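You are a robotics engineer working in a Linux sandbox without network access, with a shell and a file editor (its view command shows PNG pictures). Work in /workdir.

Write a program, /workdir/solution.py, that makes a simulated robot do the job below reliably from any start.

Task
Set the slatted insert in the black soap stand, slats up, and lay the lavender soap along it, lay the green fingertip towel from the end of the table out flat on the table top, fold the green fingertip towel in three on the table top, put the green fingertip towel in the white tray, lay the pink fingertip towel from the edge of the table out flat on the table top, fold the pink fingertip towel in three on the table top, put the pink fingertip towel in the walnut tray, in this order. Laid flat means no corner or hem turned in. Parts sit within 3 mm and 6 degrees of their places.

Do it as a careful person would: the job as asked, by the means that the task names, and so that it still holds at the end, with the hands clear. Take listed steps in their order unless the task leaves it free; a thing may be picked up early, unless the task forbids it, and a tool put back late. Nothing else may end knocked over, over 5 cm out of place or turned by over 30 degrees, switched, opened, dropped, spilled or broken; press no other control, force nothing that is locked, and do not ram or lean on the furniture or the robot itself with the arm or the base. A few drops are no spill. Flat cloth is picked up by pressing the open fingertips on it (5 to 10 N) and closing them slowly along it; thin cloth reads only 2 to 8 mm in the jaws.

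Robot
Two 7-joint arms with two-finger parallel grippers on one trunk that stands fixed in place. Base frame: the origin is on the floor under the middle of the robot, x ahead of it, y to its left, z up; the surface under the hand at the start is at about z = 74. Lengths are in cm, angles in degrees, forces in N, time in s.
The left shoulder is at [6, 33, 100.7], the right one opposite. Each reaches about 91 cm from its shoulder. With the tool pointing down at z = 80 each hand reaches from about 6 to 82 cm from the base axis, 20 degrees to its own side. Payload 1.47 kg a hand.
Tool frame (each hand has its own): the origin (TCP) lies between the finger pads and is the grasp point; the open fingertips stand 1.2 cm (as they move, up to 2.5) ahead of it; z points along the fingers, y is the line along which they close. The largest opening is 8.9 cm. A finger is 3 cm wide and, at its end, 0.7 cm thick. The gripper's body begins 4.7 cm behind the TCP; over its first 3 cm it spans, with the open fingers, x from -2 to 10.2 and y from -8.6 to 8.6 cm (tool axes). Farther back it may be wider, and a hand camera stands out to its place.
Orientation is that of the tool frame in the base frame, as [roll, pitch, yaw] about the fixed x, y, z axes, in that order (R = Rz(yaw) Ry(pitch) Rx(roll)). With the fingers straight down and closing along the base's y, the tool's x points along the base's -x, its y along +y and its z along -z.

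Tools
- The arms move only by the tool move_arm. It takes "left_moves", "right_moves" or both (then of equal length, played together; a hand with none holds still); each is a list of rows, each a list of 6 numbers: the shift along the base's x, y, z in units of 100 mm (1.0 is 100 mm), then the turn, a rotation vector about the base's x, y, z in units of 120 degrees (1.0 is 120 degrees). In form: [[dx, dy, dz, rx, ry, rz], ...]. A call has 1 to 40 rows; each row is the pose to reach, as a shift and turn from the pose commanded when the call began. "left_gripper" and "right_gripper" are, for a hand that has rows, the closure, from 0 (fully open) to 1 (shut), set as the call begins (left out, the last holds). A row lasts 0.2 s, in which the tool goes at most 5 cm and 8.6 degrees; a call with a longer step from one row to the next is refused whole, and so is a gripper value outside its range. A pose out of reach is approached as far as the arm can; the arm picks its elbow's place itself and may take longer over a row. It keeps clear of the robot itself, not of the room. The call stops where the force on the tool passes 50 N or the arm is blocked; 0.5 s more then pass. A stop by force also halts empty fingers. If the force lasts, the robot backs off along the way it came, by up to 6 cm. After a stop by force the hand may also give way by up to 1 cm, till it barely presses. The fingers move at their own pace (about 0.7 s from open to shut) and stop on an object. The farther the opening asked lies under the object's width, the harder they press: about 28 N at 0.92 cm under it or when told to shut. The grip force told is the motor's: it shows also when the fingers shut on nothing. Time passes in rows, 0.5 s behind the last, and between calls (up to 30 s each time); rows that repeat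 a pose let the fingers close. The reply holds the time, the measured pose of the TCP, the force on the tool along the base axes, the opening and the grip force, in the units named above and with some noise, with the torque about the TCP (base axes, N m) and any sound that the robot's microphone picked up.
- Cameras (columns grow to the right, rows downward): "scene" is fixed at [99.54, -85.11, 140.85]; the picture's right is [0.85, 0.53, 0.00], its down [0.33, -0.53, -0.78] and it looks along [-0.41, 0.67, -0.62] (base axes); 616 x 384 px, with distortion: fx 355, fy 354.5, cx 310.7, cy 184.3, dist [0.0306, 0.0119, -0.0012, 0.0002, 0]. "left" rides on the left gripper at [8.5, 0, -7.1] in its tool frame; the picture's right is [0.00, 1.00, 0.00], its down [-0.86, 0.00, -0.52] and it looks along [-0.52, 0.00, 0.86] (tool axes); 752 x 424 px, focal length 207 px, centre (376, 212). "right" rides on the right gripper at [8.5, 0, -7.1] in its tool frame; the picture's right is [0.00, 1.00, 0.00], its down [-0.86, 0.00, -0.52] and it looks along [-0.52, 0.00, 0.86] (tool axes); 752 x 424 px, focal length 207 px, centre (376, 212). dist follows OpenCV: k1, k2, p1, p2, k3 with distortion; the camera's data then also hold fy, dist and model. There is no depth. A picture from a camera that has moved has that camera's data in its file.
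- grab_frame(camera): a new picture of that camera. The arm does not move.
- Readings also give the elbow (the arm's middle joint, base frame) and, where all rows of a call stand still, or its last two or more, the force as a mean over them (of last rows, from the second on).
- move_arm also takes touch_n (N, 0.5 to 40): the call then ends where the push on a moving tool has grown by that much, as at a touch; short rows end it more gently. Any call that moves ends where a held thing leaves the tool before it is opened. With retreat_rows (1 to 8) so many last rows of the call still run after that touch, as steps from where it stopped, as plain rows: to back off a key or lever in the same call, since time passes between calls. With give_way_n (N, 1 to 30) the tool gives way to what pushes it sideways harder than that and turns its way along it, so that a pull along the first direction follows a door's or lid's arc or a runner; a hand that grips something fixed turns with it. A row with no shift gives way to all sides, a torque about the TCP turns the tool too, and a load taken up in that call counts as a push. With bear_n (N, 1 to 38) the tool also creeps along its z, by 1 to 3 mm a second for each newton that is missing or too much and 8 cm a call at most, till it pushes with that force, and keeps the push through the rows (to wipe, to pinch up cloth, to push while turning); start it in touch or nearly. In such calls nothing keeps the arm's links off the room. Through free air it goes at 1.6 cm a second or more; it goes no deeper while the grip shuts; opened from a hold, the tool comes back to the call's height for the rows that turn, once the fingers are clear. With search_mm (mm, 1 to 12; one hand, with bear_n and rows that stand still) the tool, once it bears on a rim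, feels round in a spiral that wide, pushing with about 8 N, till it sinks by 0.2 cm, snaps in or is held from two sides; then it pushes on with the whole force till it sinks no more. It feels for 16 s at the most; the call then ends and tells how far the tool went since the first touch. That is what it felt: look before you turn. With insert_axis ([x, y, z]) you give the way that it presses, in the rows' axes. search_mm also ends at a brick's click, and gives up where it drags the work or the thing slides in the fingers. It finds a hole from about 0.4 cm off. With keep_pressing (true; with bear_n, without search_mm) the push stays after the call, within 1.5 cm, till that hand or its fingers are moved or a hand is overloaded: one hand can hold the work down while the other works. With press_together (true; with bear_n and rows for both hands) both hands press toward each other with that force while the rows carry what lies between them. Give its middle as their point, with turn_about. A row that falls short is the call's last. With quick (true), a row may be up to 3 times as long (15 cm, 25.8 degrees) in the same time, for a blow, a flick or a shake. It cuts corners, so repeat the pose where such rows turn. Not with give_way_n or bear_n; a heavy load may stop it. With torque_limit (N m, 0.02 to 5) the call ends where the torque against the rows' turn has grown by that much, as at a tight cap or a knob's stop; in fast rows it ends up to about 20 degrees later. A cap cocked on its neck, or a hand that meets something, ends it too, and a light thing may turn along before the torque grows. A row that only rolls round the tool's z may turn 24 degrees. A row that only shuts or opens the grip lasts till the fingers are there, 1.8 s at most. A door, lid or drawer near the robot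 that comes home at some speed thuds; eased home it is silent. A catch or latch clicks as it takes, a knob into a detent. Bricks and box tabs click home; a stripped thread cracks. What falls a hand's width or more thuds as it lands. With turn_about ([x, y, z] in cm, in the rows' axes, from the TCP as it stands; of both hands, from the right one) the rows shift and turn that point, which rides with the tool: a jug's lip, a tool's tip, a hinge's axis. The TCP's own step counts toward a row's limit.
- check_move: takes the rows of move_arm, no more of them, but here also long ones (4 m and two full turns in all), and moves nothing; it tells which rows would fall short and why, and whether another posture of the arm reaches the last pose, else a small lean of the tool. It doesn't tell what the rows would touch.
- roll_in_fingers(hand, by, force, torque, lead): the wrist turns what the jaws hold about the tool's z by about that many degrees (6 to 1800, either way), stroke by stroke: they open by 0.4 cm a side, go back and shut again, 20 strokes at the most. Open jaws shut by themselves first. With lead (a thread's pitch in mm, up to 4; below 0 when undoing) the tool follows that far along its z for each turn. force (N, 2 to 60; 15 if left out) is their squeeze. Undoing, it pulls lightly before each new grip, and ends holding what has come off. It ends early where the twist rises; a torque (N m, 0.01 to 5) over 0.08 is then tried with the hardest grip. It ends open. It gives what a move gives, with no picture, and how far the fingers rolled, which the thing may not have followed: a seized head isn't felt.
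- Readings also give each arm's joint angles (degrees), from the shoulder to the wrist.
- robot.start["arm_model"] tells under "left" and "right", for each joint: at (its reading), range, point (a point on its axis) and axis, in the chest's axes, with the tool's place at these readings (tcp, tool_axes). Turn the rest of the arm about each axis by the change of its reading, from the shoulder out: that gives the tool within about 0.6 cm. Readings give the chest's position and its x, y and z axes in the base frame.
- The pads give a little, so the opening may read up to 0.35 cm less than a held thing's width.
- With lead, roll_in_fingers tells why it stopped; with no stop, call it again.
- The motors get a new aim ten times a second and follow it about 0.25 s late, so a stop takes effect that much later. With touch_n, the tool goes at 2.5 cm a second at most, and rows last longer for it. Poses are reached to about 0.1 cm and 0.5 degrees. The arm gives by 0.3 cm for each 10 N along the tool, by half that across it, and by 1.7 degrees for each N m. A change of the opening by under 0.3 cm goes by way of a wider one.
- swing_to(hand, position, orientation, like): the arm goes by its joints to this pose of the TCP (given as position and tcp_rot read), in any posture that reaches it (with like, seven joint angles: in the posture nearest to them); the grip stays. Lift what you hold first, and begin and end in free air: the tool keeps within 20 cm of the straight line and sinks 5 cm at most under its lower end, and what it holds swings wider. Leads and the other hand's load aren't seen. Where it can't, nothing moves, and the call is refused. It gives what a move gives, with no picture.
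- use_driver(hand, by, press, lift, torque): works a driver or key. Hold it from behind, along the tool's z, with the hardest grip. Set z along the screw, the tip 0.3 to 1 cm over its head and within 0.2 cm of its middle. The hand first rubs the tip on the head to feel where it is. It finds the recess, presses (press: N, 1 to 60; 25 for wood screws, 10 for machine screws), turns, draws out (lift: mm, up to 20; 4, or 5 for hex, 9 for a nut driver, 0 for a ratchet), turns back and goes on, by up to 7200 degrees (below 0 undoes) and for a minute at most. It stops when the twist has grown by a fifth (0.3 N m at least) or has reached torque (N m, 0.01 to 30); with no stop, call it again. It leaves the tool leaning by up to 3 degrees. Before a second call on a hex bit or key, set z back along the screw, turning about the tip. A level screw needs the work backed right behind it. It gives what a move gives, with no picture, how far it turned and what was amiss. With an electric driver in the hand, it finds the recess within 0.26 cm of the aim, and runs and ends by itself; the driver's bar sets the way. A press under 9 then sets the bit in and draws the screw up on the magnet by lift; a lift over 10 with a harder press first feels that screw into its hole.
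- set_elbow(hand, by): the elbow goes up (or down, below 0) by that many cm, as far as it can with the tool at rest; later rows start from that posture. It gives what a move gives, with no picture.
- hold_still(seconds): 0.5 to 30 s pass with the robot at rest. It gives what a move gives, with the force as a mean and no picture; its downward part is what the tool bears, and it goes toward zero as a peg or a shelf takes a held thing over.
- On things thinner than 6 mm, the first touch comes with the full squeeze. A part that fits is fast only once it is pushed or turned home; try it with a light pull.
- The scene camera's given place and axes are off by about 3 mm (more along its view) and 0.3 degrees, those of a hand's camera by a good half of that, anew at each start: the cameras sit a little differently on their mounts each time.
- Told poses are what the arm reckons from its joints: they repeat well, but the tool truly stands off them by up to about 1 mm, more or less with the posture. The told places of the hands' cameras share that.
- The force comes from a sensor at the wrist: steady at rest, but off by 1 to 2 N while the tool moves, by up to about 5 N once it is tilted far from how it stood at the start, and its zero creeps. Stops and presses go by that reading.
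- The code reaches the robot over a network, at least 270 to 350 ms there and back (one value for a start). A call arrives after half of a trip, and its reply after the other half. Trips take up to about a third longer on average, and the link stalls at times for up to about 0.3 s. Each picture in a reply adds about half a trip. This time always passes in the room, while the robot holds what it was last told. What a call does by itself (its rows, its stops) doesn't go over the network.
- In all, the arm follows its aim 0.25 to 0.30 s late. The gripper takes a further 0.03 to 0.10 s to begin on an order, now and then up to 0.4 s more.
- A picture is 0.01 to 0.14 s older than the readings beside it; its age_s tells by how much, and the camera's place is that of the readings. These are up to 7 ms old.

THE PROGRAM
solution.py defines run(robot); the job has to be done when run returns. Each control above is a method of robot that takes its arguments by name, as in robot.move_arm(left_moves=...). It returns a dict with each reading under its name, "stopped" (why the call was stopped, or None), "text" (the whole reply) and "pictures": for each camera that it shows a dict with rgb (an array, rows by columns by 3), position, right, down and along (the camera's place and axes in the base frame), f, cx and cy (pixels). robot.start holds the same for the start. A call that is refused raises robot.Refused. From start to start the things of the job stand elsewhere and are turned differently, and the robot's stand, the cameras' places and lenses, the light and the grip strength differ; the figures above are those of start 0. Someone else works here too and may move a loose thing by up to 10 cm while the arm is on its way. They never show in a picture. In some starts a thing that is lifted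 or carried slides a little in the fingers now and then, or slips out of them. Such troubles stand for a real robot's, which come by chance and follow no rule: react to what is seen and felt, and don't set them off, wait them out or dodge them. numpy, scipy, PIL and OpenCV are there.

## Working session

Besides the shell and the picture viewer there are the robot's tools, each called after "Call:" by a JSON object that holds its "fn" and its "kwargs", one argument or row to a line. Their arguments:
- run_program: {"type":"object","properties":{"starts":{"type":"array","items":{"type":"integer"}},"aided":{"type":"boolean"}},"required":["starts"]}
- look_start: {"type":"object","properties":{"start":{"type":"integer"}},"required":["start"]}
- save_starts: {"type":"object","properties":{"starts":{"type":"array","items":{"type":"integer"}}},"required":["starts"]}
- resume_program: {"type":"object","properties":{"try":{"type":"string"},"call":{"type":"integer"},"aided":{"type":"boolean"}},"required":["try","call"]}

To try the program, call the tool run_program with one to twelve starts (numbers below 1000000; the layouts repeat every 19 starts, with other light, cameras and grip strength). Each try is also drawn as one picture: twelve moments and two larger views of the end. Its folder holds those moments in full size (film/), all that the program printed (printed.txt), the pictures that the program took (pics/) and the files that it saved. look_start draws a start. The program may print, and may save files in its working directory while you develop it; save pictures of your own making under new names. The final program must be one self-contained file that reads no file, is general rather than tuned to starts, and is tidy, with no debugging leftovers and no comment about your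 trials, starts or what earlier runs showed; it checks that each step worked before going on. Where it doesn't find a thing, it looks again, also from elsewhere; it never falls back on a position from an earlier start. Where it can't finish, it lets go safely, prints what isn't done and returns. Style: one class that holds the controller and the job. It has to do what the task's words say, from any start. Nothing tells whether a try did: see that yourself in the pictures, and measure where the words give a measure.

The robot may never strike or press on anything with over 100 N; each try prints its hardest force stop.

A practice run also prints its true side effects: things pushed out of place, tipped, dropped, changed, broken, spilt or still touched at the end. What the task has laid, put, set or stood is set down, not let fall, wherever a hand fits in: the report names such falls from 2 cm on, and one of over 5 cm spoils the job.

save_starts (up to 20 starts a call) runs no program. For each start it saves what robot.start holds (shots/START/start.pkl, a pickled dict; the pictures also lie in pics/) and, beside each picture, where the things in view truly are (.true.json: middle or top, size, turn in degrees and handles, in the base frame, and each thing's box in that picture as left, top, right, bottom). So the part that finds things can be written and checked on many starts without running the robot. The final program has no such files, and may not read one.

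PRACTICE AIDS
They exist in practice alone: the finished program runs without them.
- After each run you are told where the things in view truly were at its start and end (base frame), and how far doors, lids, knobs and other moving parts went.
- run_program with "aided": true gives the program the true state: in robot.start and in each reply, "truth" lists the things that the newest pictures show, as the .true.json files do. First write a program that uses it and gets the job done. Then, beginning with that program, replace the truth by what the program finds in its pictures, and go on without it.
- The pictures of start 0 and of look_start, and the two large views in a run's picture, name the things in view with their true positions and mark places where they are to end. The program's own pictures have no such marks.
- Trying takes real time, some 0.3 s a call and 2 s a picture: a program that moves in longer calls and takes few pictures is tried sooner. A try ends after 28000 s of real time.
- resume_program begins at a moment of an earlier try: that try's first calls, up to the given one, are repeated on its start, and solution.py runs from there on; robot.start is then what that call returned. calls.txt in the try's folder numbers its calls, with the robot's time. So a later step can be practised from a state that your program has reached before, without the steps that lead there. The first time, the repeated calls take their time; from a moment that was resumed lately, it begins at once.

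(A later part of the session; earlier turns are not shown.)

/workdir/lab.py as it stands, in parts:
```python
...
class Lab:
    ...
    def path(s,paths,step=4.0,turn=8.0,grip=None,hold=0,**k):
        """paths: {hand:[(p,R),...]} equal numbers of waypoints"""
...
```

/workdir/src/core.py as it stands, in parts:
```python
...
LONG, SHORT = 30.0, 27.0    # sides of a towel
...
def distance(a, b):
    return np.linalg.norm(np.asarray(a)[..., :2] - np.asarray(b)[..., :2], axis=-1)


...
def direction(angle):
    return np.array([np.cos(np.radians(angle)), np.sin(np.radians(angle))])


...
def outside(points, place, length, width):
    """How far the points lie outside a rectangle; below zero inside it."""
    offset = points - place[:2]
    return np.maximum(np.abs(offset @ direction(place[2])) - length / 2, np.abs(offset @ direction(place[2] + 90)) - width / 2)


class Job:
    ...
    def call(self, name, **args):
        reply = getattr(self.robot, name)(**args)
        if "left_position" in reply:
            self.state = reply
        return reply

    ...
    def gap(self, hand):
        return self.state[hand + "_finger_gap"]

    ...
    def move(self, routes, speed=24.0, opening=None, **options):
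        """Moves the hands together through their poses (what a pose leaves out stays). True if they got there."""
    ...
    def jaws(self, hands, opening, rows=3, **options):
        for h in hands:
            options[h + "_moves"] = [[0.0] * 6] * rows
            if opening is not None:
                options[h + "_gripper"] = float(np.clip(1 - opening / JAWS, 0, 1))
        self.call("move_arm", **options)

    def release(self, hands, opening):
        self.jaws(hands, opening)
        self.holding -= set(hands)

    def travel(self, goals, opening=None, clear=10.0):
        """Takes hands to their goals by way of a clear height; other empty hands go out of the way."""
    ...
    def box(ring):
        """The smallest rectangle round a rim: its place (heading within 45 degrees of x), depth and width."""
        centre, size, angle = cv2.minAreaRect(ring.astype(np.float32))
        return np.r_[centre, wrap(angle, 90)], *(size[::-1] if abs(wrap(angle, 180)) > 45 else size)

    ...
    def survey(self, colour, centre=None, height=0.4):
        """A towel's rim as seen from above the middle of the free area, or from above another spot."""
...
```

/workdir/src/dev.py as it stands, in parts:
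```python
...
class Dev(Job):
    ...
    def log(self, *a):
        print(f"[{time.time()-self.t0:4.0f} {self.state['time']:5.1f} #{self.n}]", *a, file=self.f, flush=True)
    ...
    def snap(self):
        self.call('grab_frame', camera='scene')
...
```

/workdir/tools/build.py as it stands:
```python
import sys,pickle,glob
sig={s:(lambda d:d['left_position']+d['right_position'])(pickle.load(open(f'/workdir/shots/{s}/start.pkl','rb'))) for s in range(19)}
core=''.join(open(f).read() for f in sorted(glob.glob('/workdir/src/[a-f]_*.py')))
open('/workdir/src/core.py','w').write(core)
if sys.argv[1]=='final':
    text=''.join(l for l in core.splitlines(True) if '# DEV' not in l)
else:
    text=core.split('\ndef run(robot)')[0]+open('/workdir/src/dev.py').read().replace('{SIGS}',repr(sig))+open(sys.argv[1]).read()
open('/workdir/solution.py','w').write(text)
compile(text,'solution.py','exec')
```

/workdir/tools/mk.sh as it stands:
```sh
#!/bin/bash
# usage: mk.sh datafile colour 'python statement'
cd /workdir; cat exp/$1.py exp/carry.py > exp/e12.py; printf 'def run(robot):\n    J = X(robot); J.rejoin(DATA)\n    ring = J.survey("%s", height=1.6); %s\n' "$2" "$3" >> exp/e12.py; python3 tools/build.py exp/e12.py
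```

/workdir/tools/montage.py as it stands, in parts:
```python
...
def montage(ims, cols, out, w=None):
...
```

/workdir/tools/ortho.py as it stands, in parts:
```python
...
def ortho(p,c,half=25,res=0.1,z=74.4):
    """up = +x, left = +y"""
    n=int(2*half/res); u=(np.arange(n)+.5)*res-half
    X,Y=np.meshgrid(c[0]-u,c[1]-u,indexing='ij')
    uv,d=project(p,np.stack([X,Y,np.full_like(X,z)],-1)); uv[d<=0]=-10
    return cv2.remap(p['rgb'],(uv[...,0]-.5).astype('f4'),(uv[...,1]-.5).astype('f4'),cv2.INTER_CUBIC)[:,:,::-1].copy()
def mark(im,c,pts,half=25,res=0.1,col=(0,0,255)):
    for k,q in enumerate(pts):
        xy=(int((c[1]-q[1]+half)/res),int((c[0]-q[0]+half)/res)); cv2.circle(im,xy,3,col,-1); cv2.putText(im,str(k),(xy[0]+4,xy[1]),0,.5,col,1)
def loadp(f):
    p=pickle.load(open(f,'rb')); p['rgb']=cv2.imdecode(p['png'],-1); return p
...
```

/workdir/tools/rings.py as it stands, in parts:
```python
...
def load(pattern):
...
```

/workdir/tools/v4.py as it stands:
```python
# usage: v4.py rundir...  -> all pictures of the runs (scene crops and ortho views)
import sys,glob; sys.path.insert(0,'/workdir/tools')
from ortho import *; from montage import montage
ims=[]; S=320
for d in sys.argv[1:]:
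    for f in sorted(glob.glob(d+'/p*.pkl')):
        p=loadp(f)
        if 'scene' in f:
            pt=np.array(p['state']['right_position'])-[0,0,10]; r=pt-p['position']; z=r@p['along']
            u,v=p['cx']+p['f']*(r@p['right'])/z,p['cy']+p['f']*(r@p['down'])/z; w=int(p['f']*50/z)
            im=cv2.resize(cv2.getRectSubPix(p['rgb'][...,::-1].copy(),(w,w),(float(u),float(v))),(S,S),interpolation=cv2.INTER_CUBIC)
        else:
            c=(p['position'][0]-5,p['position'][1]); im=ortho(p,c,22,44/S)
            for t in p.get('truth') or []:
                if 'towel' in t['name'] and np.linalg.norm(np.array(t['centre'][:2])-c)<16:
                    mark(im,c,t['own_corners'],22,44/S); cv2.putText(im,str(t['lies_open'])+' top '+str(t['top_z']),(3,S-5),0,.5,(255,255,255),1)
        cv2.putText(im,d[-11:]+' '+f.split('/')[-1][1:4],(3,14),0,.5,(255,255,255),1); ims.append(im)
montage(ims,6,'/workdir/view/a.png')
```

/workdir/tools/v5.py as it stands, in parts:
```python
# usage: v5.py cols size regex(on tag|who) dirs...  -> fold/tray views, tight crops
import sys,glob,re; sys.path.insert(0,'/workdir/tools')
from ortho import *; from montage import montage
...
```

```bash
cd /workdir; d=$(ls -d runs/* | tail -1); python3 tools/v4.py $d; cut -c1-170 $d/log.txt | grep -v " pic " | sed -n 3,8p
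```

```text
[   4 212.2 #3] mv travel<end 8 L[42.0, 49.0, 25.0] F[-0.1, 0.5, 0.1] g6.47 R[36.3, -0.2, 3.1] F[0.4, 0.3, 0.1] g6.47 
[   7 214.6 #4] mv end<run 7 R[36.3, -0.1, 0.6] F[0.0, -0.6, 2.9] g6.51 stopped in row 7 (right hand): TOUCH
[  14 217.4 #5] mv end<run 3 R[36.5, 0.2, 1.0] F[-0.2, 2.1, 6.4] g1.13 
[  23 221.4 #7] mv end<run 12 R[39.1, 7.5, 28.6] F[-0.1, -0.2, -0.6] g1.05 
[  34 226.0 #9] mv end<run 14 R[22.0, -31.9, 28.9] F[-0.2, 0.1, -0.6] g0.94 
[  46 231.2 #11] mv end<run 18 R[42.1, -34.9, 7.0] F[-0.3, 0.0, -0.4] g0.94 
```

View /workdir/view/a.png

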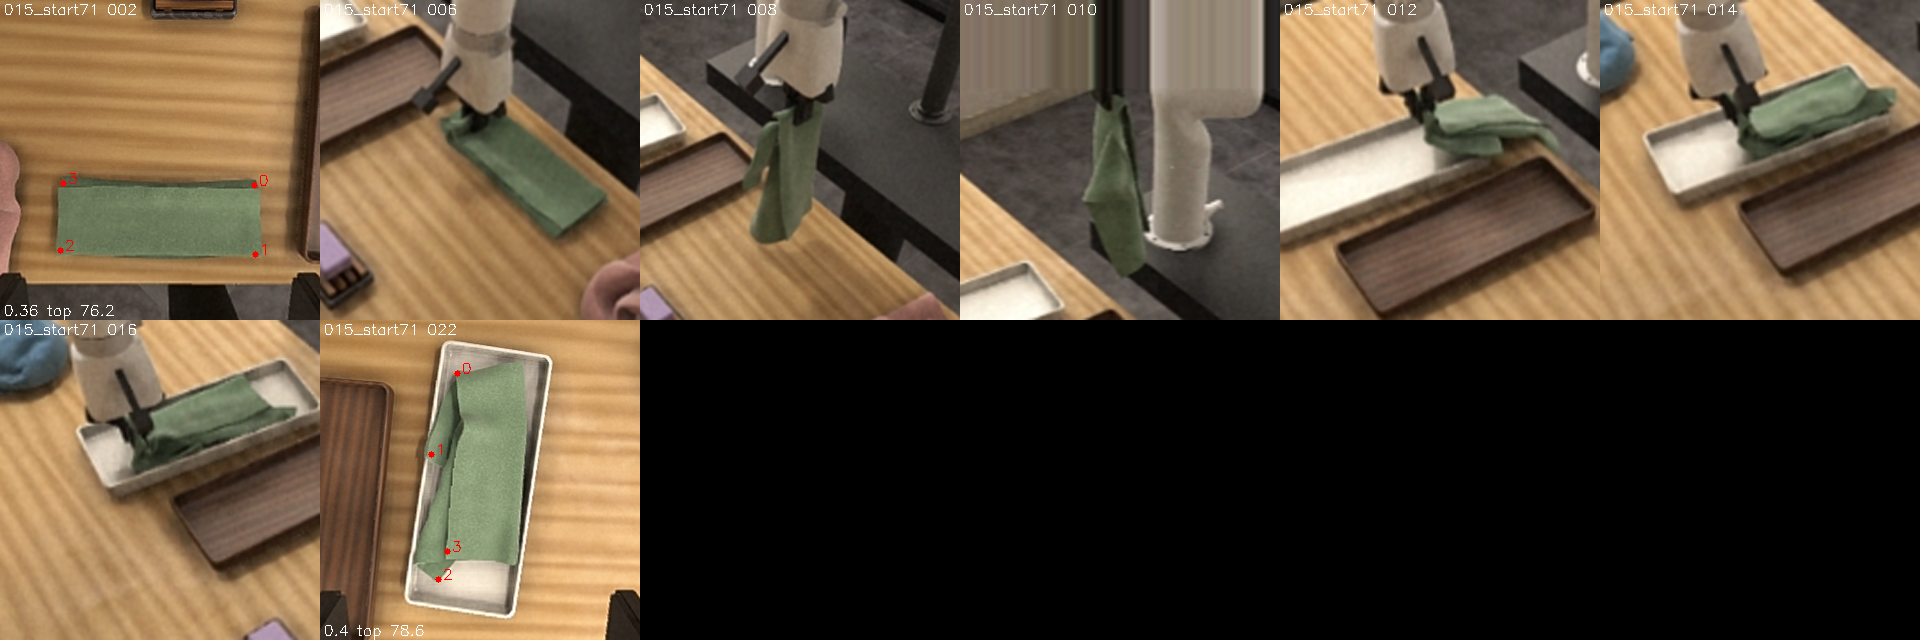

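```bash
cd /workdir; cat > tools/last.sh <<'E'
#!/bin/bash
cd /workdir; d=$(ls -d runs/* | tail -1); python3 tools/v4.py $d; cut -c1-150 $d/log.txt | grep -v " pic " | sed -n ${1:-4,6}p
E
chmod +x tools/last.sh; tools/mk.sh d71 green 'J.end(ring, 2.0, 6.5, roll=-16)'
```

```text
(no output)
```

Call:
{"fn": "resume_program", "kwargs": {
  "try": "013_start71",
  "call": 78,
  "aided": true
}}

```text
start 71: the program ran to its end; ended at 252 s after 22 calls; force stops 0; side effects: none; picture: runs/016_start71/film.png
truly, at the start (base frame, cm): slatted insert middle [67.2, 23.1, 74.8], turned -61.0 degrees; lavender soap middle [71.4, -10.4, 75.1], turned 173.0 degrees; fingertip towel middle [63.7, 40.3, 76.5], its own corners [[68.6, 39.5, 74.3], [63.5, 31.4, 74.3], [56.8, 32.4, 74.3], [71.7, 44.6, 74.3]], 23% lying open; table top top [70.0, -15.5, 74.0], turned -90.0 degrees; tray white top [51.9, -36.3, 74.6], turned -9.0 degrees; fingertip towel middle [40.0, 38.2, 76.0], its own corners [[43.3, 45.8, 74.3], [49.0, 37.9, 74.3], [28.0, 33.2, 74.3], [41.1, 43.4, 76.7]], 34% lying open; tray walnut top [47.8, -16.2, 74.6], turned -5.0 degrees; walnut tray middle [47.8, -16.2, 75.3], turned -5.0 degrees; soap stand middle [67.0, 6.5, 74.9], turned -90.0 degrees; white tray middle [51.9, -36.3, 75.3], turned -9.0 degrees
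truly, at the end (base frame, cm): slatted insert middle [67.0, 6.5, 75.8], turned -90.0 degrees; lavender soap middle [67.0, 6.4, 77.8], turned -90.0 degrees; fingertip towel middle [51.7, -36.4, 75.5], its own corners [[65.2, -33.6, 76.4], [63.5, -42.5, 74.9], [37.4, -39.1, 74.9], [39.1, -31.9, 76.8]], 37% lying open; table top top [70.0, -15.5, 74.0], turned -90.0 degrees; tray white top [51.9, -36.3, 74.6], turned -9.0 degrees; fingertip towel middle [40.0, 38.2, 76.0], its own corners [[43.3, 45.8, 74.3], [49.0, 37.9, 74.3], [28.0, 33.2, 74.3], [41.1, 43.4, 76.7]], 34% lying open; tray walnut top [47.8, -16.2, 74.6], turned -5.0 degrees; white tray middle [51.9, -36.3, 75.3], turned -9.0 degrees; walnut tray middle [47.8, -16.2, 75.3], turned -5.0 degrees
```

```bash
cd /workdir; tools/last.sh
```

```text
[   6 214.5 #4] mv end<run 7 R[36.2, -0.7, 0.6] F[-0.7, -0.5, 1.7] g6.47 stopped in row 7 (right hand): TOUCH
[  12 217.1 #5] mv end<run 3 R[36.4, -0.3, 1.0] F[-0.2, 2.4, 7.8] g0.82 
[  24 221.2 #7] mv end<run 12 R[39.1, 6.9, 28.5] F[-0.2, -0.1, -0.4] g0.74 
```

View /workdir/view/a.png

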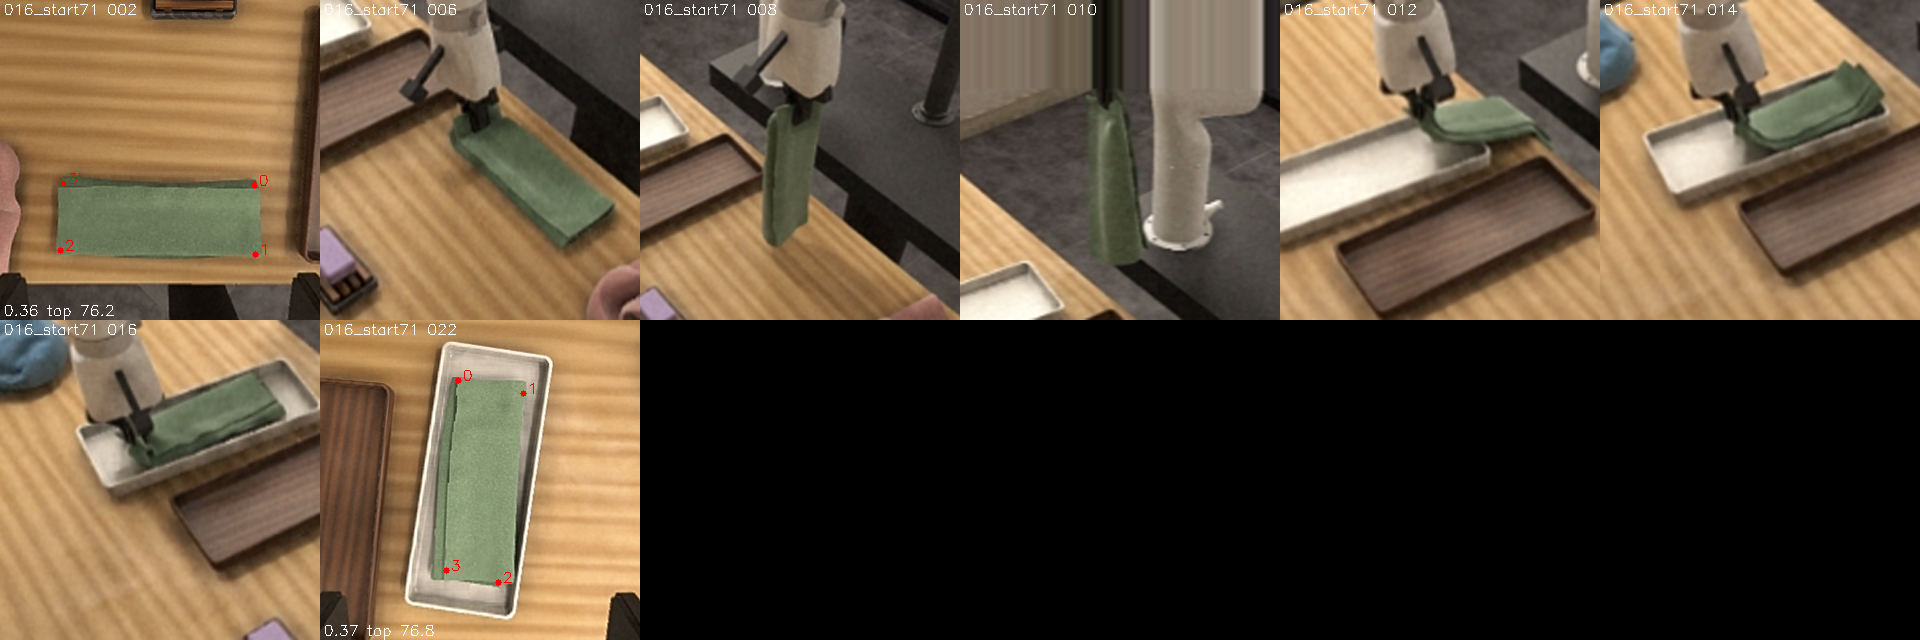

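```bash
cd /workdir; cat >> exp/carry.py <<'E'
    def scoops(self, ring, cases, colour='green'):
        for inset, opening, roll, bear in cases:
            place, D, W = self.box(ring); a = place[2]; L = LONG if W > 28.8 else SHORT
            along = direction(a + 90); spot = place[:2] - (W / 2 - inset) * along
            self.travel({'right': [*spot, 3, -180 + a, 0, roll]}, opening)
            self.move({'right': [[*spot, -0.3]]}, speed=2.5, touch_n=4)
            self.jaws(['right'], 0, bear_n=bear); self.holding.add('right'); g = self.gap('right')
            self.move({'right': [[*(spot + 3 * along), 12, -180 + a, 0, 0]]}, speed=14); self.call('grab_frame', camera='right'); self.snap()
            c = [t['own_corners'] for t in self.truth if 'towel' in t['name'] and distance(t['centre'], place) < 14]
            print(inset, opening, roll, bear, 'gap', g, self.gap('right'), sorted(round(p[2] - 74, 1) for p in c[0])[2:], flush=True)
            self.move({'right': [[*(spot - 0.5 * along), 2.2]]}, speed=10)
            self.release(['right'], 4.5)
            ring = self.survey(colour, height=1.6)
E
tools/mk.sh d71 green 'J.scoops(ring, [(1.2,6.5,-16,6),(2.0,6.5,-24,6),(2.8,6.5,-16,6),(1.2,5,-22,6),(2.0,8,-16,6),(0.6,6.5,-22,6)])'
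```

```text
(no output)
```

Call:
{"fn": "resume_program", "kwargs": {
  "try": "013_start71",
  "call": 78,
  "aided": true
}}

```text
start 71: the program ran to its end; ended at 349 s after 65 calls; force stops 0; side effects: none; picture: runs/017_start71/film.png
truly, at the start (base frame, cm): slatted insert middle [67.2, 23.1, 74.8], turned -61.0 degrees; lavender soap middle [71.4, -10.4, 75.1], turned 173.0 degrees; fingertip towel middle [63.7, 40.3, 76.5], its own corners [[68.6, 39.5, 74.3], [63.5, 31.4, 74.3], [56.8, 32.4, 74.3], [71.7, 44.6, 74.3]], 23% lying open; table top top [70.0, -15.5, 74.0], turned -90.0 degrees; tray white top [51.9, -36.3, 74.6], turned -9.0 degrees; fingertip towel middle [40.0, 38.2, 76.0], its own corners [[43.3, 45.8, 74.3], [49.0, 37.9, 74.3], [28.0, 33.2, 74.3], [41.1, 43.4, 76.7]], 34% lying open; tray walnut top [47.8, -16.2, 74.6], turned -5.0 degrees; walnut tray middle [47.8, -16.2, 75.3], turned -5.0 degrees; soap stand middle [67.0, 6.5, 74.9], turned -90.0 degrees; white tray middle [51.9, -36.3, 75.3], turned -9.0 degrees
truly, at the end (base frame, cm): slatted insert middle [67.0, 6.5, 75.8], turned -90.0 degrees; lavender soap middle [67.0, 6.4, 77.8], turned -90.0 degrees; fingertip towel middle [36.6, -0.1, 75.0], its own corners [[39.2, -11.7, 79.5], [34.5, -13.7, 74.2], [30.2, 12.7, 74.3], [40.8, 12.1, 75.9]], 35% lying open; table top top [70.0, -15.5, 74.0], turned -90.0 degrees; tray white top [51.9, -36.3, 74.6], turned -9.0 degrees; fingertip towel middle [40.0, 38.2, 76.0], its own corners [[43.3, 45.8, 74.3], [49.0, 37.9, 74.3], [28.0, 33.2, 74.3], [41.1, 43.4, 76.7]], 34% lying open; tray walnut top [47.0, -19.0, 74.8], turned 0.0 degrees; soap stand middle [67.0, 6.5, 74.9], turned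 -90.0 degrees; walnut tray middle [47.0, -19.0, 75.5], turned 0.0 degrees
1.2 6.5 -16 6 gap 1.05 0.55 [11.6, 13.7]
2.0 6.5 -24 6 gap 2.89 0.0 [2.0, 3.0]
2.8 6.5 -16 6 gap 1.09 0.9 [6.6, 14.8]
1.2 5 -22 6 gap 1.09 0.86 [5.5, 14.5]
2.0 8 -16 6 gap 1.09 0.94 [6.6, 15.1]
0.6 6.5 -22 6 gap 1.09 0.86 [4.9, 14.5]
```

```bash
cd /workdir; cat > tools/v6.py <<'E'
# usage: v6.py rundir -> hand-camera crops of the jaws and the surveys
import sys,glob; sys.path.insert(0,'/workdir/tools')
from ortho import *; from montage import montage
ims=[]; S=300
for f in sorted(glob.glob(sys.argv[1]+'/p*right.pkl')):
    p=loadp(f)
    if 'survey' in p['who']:
        c=(p['position'][0]-10,p['position'][1]); im=ortho(p,c,19,38/S)
        for t in p.get('truth') or []:
            if 'towel' in t['name'] and np.linalg.norm(np.array(t['centre'][:2])-c)<16: mark(im,c,t['own_corners'],19,38/S)
    else: im=cv2.resize(p['rgb'][100:424,214:538,::-1].copy(),(S,S))
    cv2.putText(im,f.split('/')[-1][1:4],(3,14),0,.5,(255,255,255),1); ims.append(im)
montage(ims[1:],6,'/workdir/view/a.png')
E
d=$(ls -d runs/* | tail -1); cat $d/printed.txt; python3 tools/v6.py $d
```

```text
1.2 6.5 -16 6 gap 1.05 0.55 [11.6, 13.7]
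2.0 6.5 -24 6 gap 2.89 0.0 [2.0, 3.0]
2.8 6.5 -16 6 gap 1.09 0.9 [6.6, 14.8]
1.2 5 -22 6 gap 1.09 0.86 [5.5, 14.5]
2.0 8 -16 6 gap 1.09 0.94 [6.6, 15.1]
0.6 6.5 -22 6 gap 1.09 0.86 [4.9, 14.5]
```

View /workdir/view/a.png

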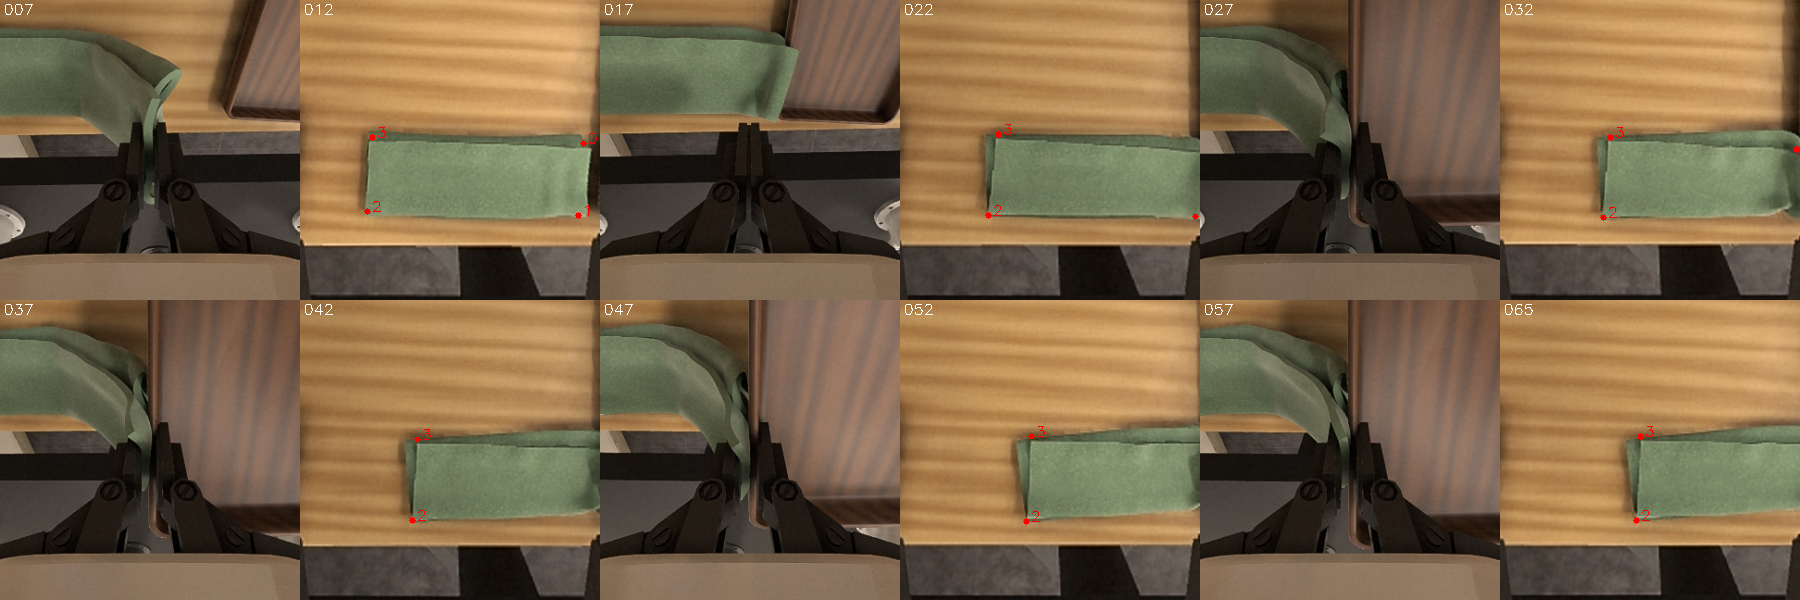

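```bash
cd /workdir; sed -i "s/\[\[\*(spot + 3 \* along), 12, -180 + a, 0, 0\]\]/[[*(spot + 6 * along), 10, -180 + a, 0, 0]]/; s/\[\[\*(spot - 0.5 \* along), 2.2\]\]/[[*(spot + 1.6 * along), 2.2]]/" exp/carry.py; sed -i "s/self.call('grab_frame', camera='right'); self.snap()/self.call('grab_frame', camera='right')/" exp/carry.py; tools/mk.sh d71 green 'J.scoops(ring, [(2.5,7,-16,6),(2.0,6.5,-24,6),(2.0,5.5,-20,6),(2.8,6.5,-20,6),(2.5,8,-16,6),(2.0,6.5,-10,6)])'
python3 - <<'E'
import sys,glob,pickle; sys.path.insert(0,'tools'); sys.path.insert(0,'src')
import numpy as np
from core import *
for d in sorted(glob.glob('runs/013_*')):
    for f in sorted(glob.glob(d+'/p*.pkl')):
        p=pickle.load(open(f,'rb'))
        if p['who'][:2]==['survey','put_away'] and p['colour']=='green':
            ts=[t for t in p['truth'] if 'towel' in t['name'] and distance(t['centre'],p['middle'])<18]
            tr=[t for t in p['truth'] if t['name']=='walnut tray']
            if not ts or not tr: continue
            c=np.array(ts[0]['corners'])[:,:2]; c=c[np.argsort(c[:,1])]; r,l=c[:2].mean(0),c[2:].mean(0)
            pl=np.r_[tr[0]['centre'][:2],tr[0]['yaw']]
            print(d[-2:],f[-13:-10],'len %.1f right %.1f left %.1f'%(distance(r,l),outside(r,pl,34.5,14.5),distance(p['places']['pink'],l).min()),'mid',np.round(p['middle'],1),np.round((r+l)/2,1))
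E
```

```text
70 173 len 29.0 right 7.7 left 5.0 mid [39.5 -9.2] [32.9 -9.3]
71 078 len 26.5 right 5.7 left 5.2 mid [44.5 11. ] [36.5 11.1]
72 224 len 28.4 right 6.6 left 3.6 mid [39.2  1.6] [33.2  0.5]
72 307 len 26.0 right 7.5 left 5.1 mid [39.2  1.6] [33.5  0.3]
72 469 len 25.9 right 7.2 left 4.7 mid [39.2  1.6] [40.5  1.2]
72 481 len 26.2 right 9.0 left 4.9 mid [39.2  1.6] [29.4  1.4]
73 097 len 26.5 right 7.8 left 7.6 mid [44.5 -1.9] [36.6 -1.9]
74 099 len 26.2 right 8.7 left 11.6 mid [44.9  5. ] [37.9  5.4]
75 125 len 29.7 right 5.7 left 5.5 mid [ 39.4 -20.8] [ 32.6 -20.6]
75 205 len 27.1 right 7.2 left 6.7 mid [ 39.4 -20.8] [ 33.8 -20.4]
76 091 len 29.5 right 5.7 left 5.7 mid [44.1 -5.6] [37.6 -5.9]
78 078 len 29.4 right 6.5 left 7.0 mid [44.9  5.5] [36.5  5.8]
78 137 len 29.3 right 7.0 left 6.9 mid [44.9  5.5] [38.2  6. ]
80 095 len 29.6 right 5.5 left 5.3 mid [39.9 -1.3] [34.7 -1.1]
84 168 len 29.5 right 5.1 left 4.9 mid [44.5  5.1] [38.   5.3]
87 089 len 26.4 right 7.5 left 6.3 mid [39.5  8.7] [32.3  9.3]
```

Call:
{"fn": "resume_program", "kwargs": {
  "try": "013_start71",
  "call": 78,
  "aided": true
}}

```text
start 71: the program ran to its end; ended at 324 s after 59 calls; force stops 0; side effects: none; picture: runs/018_start71/film.png
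truly, at the start (base frame, cm): slatted insert middle [67.2, 23.1, 74.8], turned -61.0 degrees; lavender soap middle [71.4, -10.4, 75.1], turned 173.0 degrees; fingertip towel middle [63.7, 40.3, 76.5], its own corners [[68.6, 39.5, 74.3], [63.5, 31.4, 74.3], [56.8, 32.4, 74.3], [71.7, 44.6, 74.3]], 23% lying open; table top top [70.0, -15.5, 74.0], turned -90.0 degrees; tray white top [51.9, -36.3, 74.6], turned -9.0 degrees; fingertip towel middle [40.0, 38.2, 76.0], its own corners [[43.3, 45.8, 74.3], [49.0, 37.9, 74.3], [28.0, 33.2, 74.3], [41.1, 43.4, 76.7]], 34% lying open; tray walnut top [47.8, -16.2, 74.6], turned -5.0 degrees; walnut tray middle [47.8, -16.2, 75.3], turned -5.0 degrees; soap stand middle [67.0, 6.5, 74.9], turned -90.0 degrees; white tray middle [51.9, -36.3, 75.3], turned -9.0 degrees
truly, at the end (base frame, cm): slatted insert middle [67.0, 6.5, 75.8], turned -90.0 degrees; lavender soap middle [67.0, 6.4, 77.8], turned -90.0 degrees; fingertip towel middle [36.1, 7.2, 74.9], its own corners [[39.6, -6.4, 75.6], [30.5, -5.8, 74.3], [31.3, 20.7, 74.3], [40.9, 20.0, 76.0]], 37% lying open; table top top [70.0, -15.5, 74.0], turned -90.0 degrees; tray white top [51.9, -36.3, 74.6], turned -9.0 degrees; fingertip towel middle [40.0, 38.2, 76.0], its own corners [[43.3, 45.8, 74.3], [49.0, 37.9, 74.3], [28.0, 33.2, 74.3], [41.1, 43.4, 76.7]], 34% lying open; tray walnut top [47.8, -16.4, 74.6], turned -4.0 degrees; soap stand middle [67.0, 6.5, 74.9], turned -90.0 degrees; walnut tray middle [47.8, -16.4, 75.3], turned -4.0 degrees
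2.5 7 -16 6 gap 1.09 0.97 [10.7, 13.0]
2.0 6.5 -24 6 gap 1.29 1.29 [10.3, 11.9]
2.0 5.5 -20 6 gap 1.29 1.13 [10.6, 12.3]
2.8 6.5 -20 6 gap 1.05 0.97 [10.2, 13.1]
2.5 8 -16 6 gap 0.43 0.43 [2.0, 10.1]
2.0 6.5 -10 6 gap 1.17 1.05 [9.8, 11.6]
```

```bash
cd /workdir; d=$(ls -d runs/* | tail -1); python3 tools/v6.py $d
```

```text
(no output)
```

View /workdir/view/a.png

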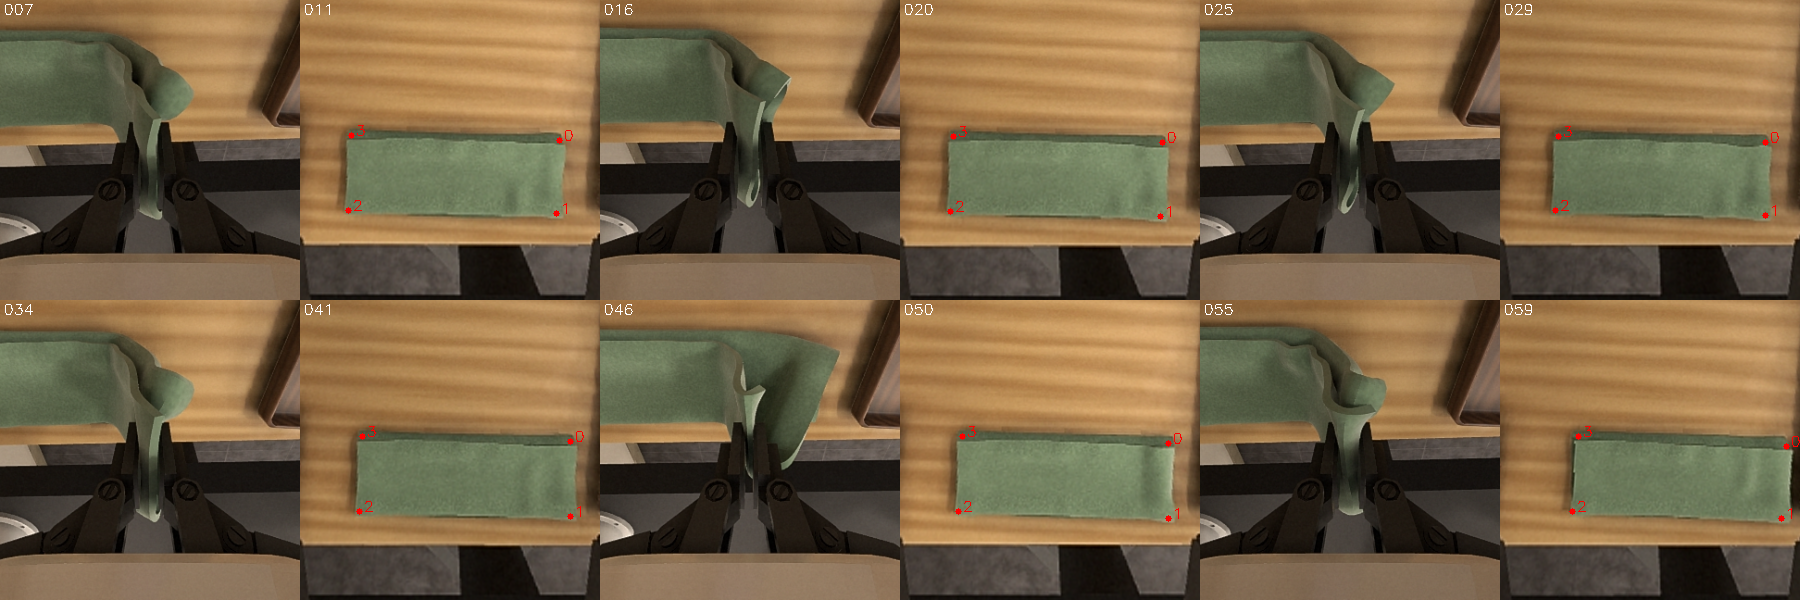

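```bash
cd /workdir; grep -v " mv \| pic " runs/013_start69/log.txt | cut -c1-130 | sed -n '8,200p' | grep -v "close\|plan" | head -60; echo; grep -n "#24[6-9]\]\|#25[0-7]\]" runs/013_start78/log.txt | cut -c1-210
```

```text
[  29  10.2 #5] look green 2.63 [58.93 30.95]
[  31  10.2 #5] look pink 3.65 [33.63 28.31]
[  42  22.2 #7] in stand insert 0.52 [-0.56 -0.21  0.31]
[  48  26.5 #9] rough insert 1.63 [50.5   6.75  5.  ]
[  61  35.6 #14] held 0.98 [-0.01 -0.05  0.33]
[  67  39.6 #16] rest 0.12000746311919674
[  72  44.0 #20] in stand insert 1.29 [-0.01 -0.07  0.18]
[  77  48.2 #22] in stand insert 1.24 [ 0.01 -0.19  0.  ]
[  85  53.5 #24] rough soap 0.99 [ 53.  -10.5 -45. ]
[ 102  63.7 #29] held 0.8 [-0.01 -0.38 -0.9 ]
[ 108  67.5 #31] rest 0.01006343624329098
[ 115  71.7 #35] in stand soap 1.04 [ 0.18  0.65 -0.81]
[ 126  79.0 #40] held 0.83 [-0.05 -0.07 -0.15]
[ 132  82.9 #42] rest 0.030003731562436187
[ 139  87.3 #46] in stand soap 1.04 [ 0.21 -1.03  0.86]
[ 151  94.4 #51] held 0.82 [ 0.01  0.27 -0.21]
[ 156  98.1 #53] rest 0.010018657778124052
[ 163 102.5 #57] in stand soap 1.01 [ 0.1   0.11 -0.67]
[ 174 109.7 #62] held 0.81 [ 0.03 -0.12 -0.57]
[ 179 113.4 #64] rest 0.08004851002761448
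[ 186 117.8 #68] in stand soap 1.01 [ 0.19  0.56 -0.86]
[ 197 125.0 #73] held 0.8 [ 0.02 -0.07  0.12]
[ 204 128.9 #75] rest 0.020018657778129167
[ 210 133.3 #79] in stand soap 1.04 [ 0.1  -0.82  0.  ]
[ 219 140.2 #84] held 0.81 [0.01 0.02 0.12]
[ 225 143.9 #86] rest 0.0400037315624413
[ 230 148.2 #90] in stand soap 1.02 [ 0.17  0.58 -0.54]
[ 241 155.4 #95] held 0.79 [-0.01 -0.21  0.12]
[ 246 159.3 #97] rest 5.970477177719147e-05
[ 252 163.5 #101] in stand soap 1.03 [ 0.27 -0.61  0.49]
[ 263 170.7 #106] held 0.81 [0.03 0.02 0.21]
[ 269 174.7 #108] rest -0.01999626843756097
[ 276 178.9 #112] in stand soap 1.04 [ 0.19  0.61 -0.36]
[ 286 186.1 #117] held 0.82 [ 0.05 -0.09  0.42]
[ 291 189.8 #119] rest 0.060003731562437324
[ 296 194.2 #123] in stand soap 1.04 [ 0.07 -0.76  0.  ]
[ 310 201.3 #128] held 0.8 [-0.01 -0.07  1.05]
[ 315 205.2 #130] rest 0.020033583993813053
[ 321 209.4 #134] in stand soap 1.02 [ 0.18  0.67 -0.18]
[ 330 216.3 #139] held 0.78 [-0.02 -0.66  0.96]
[ 334 220.1 #141] rest 7.463119194639489e-06
[ 340 224.3 #145] in stand soap 1.05 [ 0.19 -0.01  0.  ]
[ 350 232.5 #150] held 0.82 [-0.04 -0.16  0.21]
[ 355 236.6 #152] rest -0.03993656375670618
[ 360 240.8 #156] in stand insert 0.68 [-0.17  0.45 -2.74]
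[ 363 242.8 #158] rough insert 0.17 [ 60.85  -2.45 -80.  ]
[ 373 247.2 #161] look insert 0.46 [ 61.    -6.75 -85.  ]
[ 382 252.5 #164] look insert 0.42 [ 61.    -8.25 -85.  ]
[ 390 258.2 #167] look insert 0.52 [ 64.5  -4.5 -90. ]
[ 394 264.0 #168] swing_to time: 264.0 | left_position: [44.03, 21.89, 104.03] | left_tcp_r None
[ 397 266.7 #169] swing_to time: 266.7 | left_position: [44.03, 21.9, 104.02] | left_tcp_ro None

323:[1888 677.1 #246] mv carry<fold_in_three 12 L[32.3, 18.8, 1.4] F[0.6, -1.2, 1.6] g0.45 R[34.1, -7.2, 1.4] F[0.5, 1.1, 1.4] g0.56 
324:[1897 680.0 #247] mv fold_in_three<put_away 3 L[32.3, 18.8, 1.3] F[-0.5, 0.4, 0.3] g4.45 R[34.1, -7.3, 1.3] F[0.2, -0.5, 0.8] g4.48 
325:[1903 683.9 #248] mv travel<look_at_tray 15 L[41.9, 44.0, 25.0] F[0.0, 0.1, -0.4] g8.85 R[49.1, -23.5, 28.0] F[-0.1, -0.4, 0.2] g8.85 
326:[1904 683.9 #249] pic right look_at_tray<locate_tray<put_away [([[33.4, -8.9, 74.3], [32.1, 20.7, 74.3], [39.4, 20.9, 75.6], [41.4, -7.9, 75.7]], 0.38)]
327:[1904 683.9 #249] tray walnut tray 0.78 [ 50.59 -23.91  -5.  ]
328:[1907 688.1 #250] mv travel<survey 9 L[42.1, 43.9, 25.0] F[0.0, 0.0, -0.2] g8.85 R[43.3, 6.0, 28.0] F[0.2, -0.1, 0.2] g8.85 
329:[1908 688.1 #251] pic right survey<put_away<<lambda> [([[33.4, -8.9, 74.3], [32.1, 20.7, 74.3], [39.4, 20.9, 75.6], [41.4, -7.9, 75.7]], 0.38)]
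330:[1908 688.1 #251] strip? [31.7 11.2] 0.39
331:[1911 692.5 #252] mv travel<pinch 11 L[42.0, 43.9, 25.1] F[-0.3, -0.2, -0.3] g4.0 R[49.5, -26.0, 3.0] F[0.3, -0.3, 0.6] g4.03 
332:[1913 694.9 #253] mv pinch<lay_in_tray 7 R[49.5, -26.1, 0.5] F[-0.3, -0.1, 0.9] g4.03 stopped in row 7 (right hand): TOUCH
333:[1915 697.1 #254] mv pinch<lay_in_tray 3 R[49.5, -26.1, 0.5] F[-1.7, -0.7, 5.9] g0.0 
334:[1917 699.4 #255] mv pinch<lay_in_tray 3 R[49.5, -26.1, 0.5] F[0.4, -0.2, 0.9] g4.0 
335:[1918 701.9 #256] mv travel<look_at_tray 8 L[42.0, 44.0, 25.0] F[-0.3, -0.1, -0.2] g8.85 R[49.1, -23.4, 27.8] F[0.2, 0.2, 0.3] g8.85 
336:[1919 701.9 #257] pic right look_at_tray<lies_in_tray<put_away [([[33.4, -8.9, 74.3], [32.1, 20.7, 74.3], [39.4, 20.9, 75.6], [41.4, -7.9, 75.7]], 0.38)]
337:[1920 701.9 #257] in tray? 0.67 25.84
338:[1920 701.9 #257] strip? [ 9.5 20.7] 0.18
```

```bash
cd /workdir; cat tools/ortho.py | head -40; cat > tools/t_soap.py <<'E'
import sys,glob,pickle; sys.path.insert(0,'tools'); sys.path.insert(0,'src')
from ortho import *; from montage import montage
import numpy as np
ims=[]
for n in (35,46,57,68,40,51):
    p=loadp(glob.glob(f'runs/013_start69/p{n:03d}*')[0])
    T={t['name']:t for t in p['truth']}
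    print(n,{k:(T[k]['centre'],T[k]['yaw']) for k in ('lavender soap','slatted insert','soap stand') if k in T},np.round(p['places']['stand'],2))
    ims.append(cv2.resize(p['rgb'][120:380,246:506,::-1].copy(),(390,390),interpolation=cv2.INTER_CUBIC))
p=loadp(glob.glob('runs/013_start78/p251*')[0]); ims.append(p['rgb'][17:407,:390,::-1].copy()); ims.append(p['rgb'][17:407,362:752,::-1].copy())
montage(ims,4,'view/a.png')
E
python3 tools/t_soap.py
```

```text
import numpy as np, cv2, json, pickle
def load(path):
    if path.endswith('.pkl'): return pickle.load(open(path,'rb'))
    p=json.load(open(path.replace('.png','.json'))); p['rgb']=cv2.imread(path)[:,:,::-1].copy(); return p
def project(p,P):
    P=np.asarray(P,float)-np.array(p['position']); z=P@np.array(p['along'])
    x=P@np.array(p['right'])/z; y=P@np.array(p['down'])/z
    if 'dist' in p:
        k1,k2,p1,p2,k3=p['dist']; r=x*x+y*y; g=1+k1*r+k2*r*r+k3*r**3
        x,y=x*g+2*p1*x*y+p2*(r+2*x*x),y*g+p1*(r+2*y*y)+2*p2*x*y
    return np.stack([p['cx']+p['f']*x,p['cy']+p.get('fy',p['f'])*y],-1),z
def ortho(p,c,half=25,res=0.1,z=74.4):
    """up = +x, left = +y"""
    n=int(2*half/res); u=(np.arange(n)+.5)*res-half
    X,Y=np.meshgrid(c[0]-u,c[1]-u,indexing='ij')
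    uv,d=project(p,np.stack([X,Y,np.full_like(X,z)],-1)); uv[d<=0]=-10
    return cv2.remap(p['rgb'],(uv[...,0]-.5).astype('f4'),(uv[...,1]-.5).astype('f4'),cv2.INTER_CUBIC)[:,:,::-1].copy()
def mark(im,c,pts,half=25,res=0.1,col=(0,0,255)):
    for k,q in enumerate(pts):
        xy=(int((c[1]-q[1]+half)/res),int((c[0]-q[0]+half)/res)); cv2.circle(im,xy,3,col,-1); cv2.putText(im,str(k),(xy[0]+4,xy[1]),0,.5,col,1)
def loadp(f):
    p=pickle.load(open(f,'rb')); p['rgb']=cv2.imdecode(p['png'],-1); return p
OFF={0:(0,0),1:(0,0),2:(0,10),3:(-5,5),4:(-5,5),5:(0,10),6:(-5,5),7:(0,10),8:(0,10),9:(0,10),10:(0,0),11:(-5,15),12:(-5,5),13:(-5,-5),14:(0,15),15:(-5,5),16:(0,0),17:(0,10),18:(-5,-15)}
35 {'lavender soap': ([62.2, -3.3, 77.8], 89.0), 'slatted insert': ([62.0, -3.6, 75.8], -90.0), 'soap stand': ([62.0, -3.5, 74.9], -90.0)} [ 62.14  -3.38 -90.  ]
46 {'lavender soap': ([62.2, -4.0, 77.8], 90.0), 'slatted insert': ([62.0, -3.6, 75.8], -90.0), 'soap stand': ([62.0, -3.5, 74.9], -90.0)} [ 62.14  -3.99 -89.82]
57 {'lavender soap': ([62.1, -3.3, 77.8], 89.0), 'slatted insert': ([62.0, -3.6, 75.8], -90.0), 'soap stand': ([62.0, -3.5, 74.9], -90.0)} [ 62.1   -3.32 -90.  ]
68 {'lavender soap': ([62.2, -3.5, 77.8], 89.0), 'slatted insert': ([62.0, -3.6, 75.8], -90.0), 'soap stand': ([62.0, -3.5, 74.9], -90.0)} [ 62.15  -3.43 -90.  ]
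40 {'lavender soap': ([62.1, -4.1, 78.9], 90.0), 'slatted insert': ([62.0, -3.6, 75.8], -90.0), 'soap stand': ([62.0, -3.5, 74.9], -90.0)} [ 62.14  -3.99 -89.82]
51 {'lavender soap': ([62.1, -3.1, 78.9], 90.0), 'slatted insert': ([62.0, -3.6, 75.8], -90.0), 'soap stand': ([62.0, -3.5, 74.9], -90.0)} [ 62.1   -3.32 -90.  ]
```

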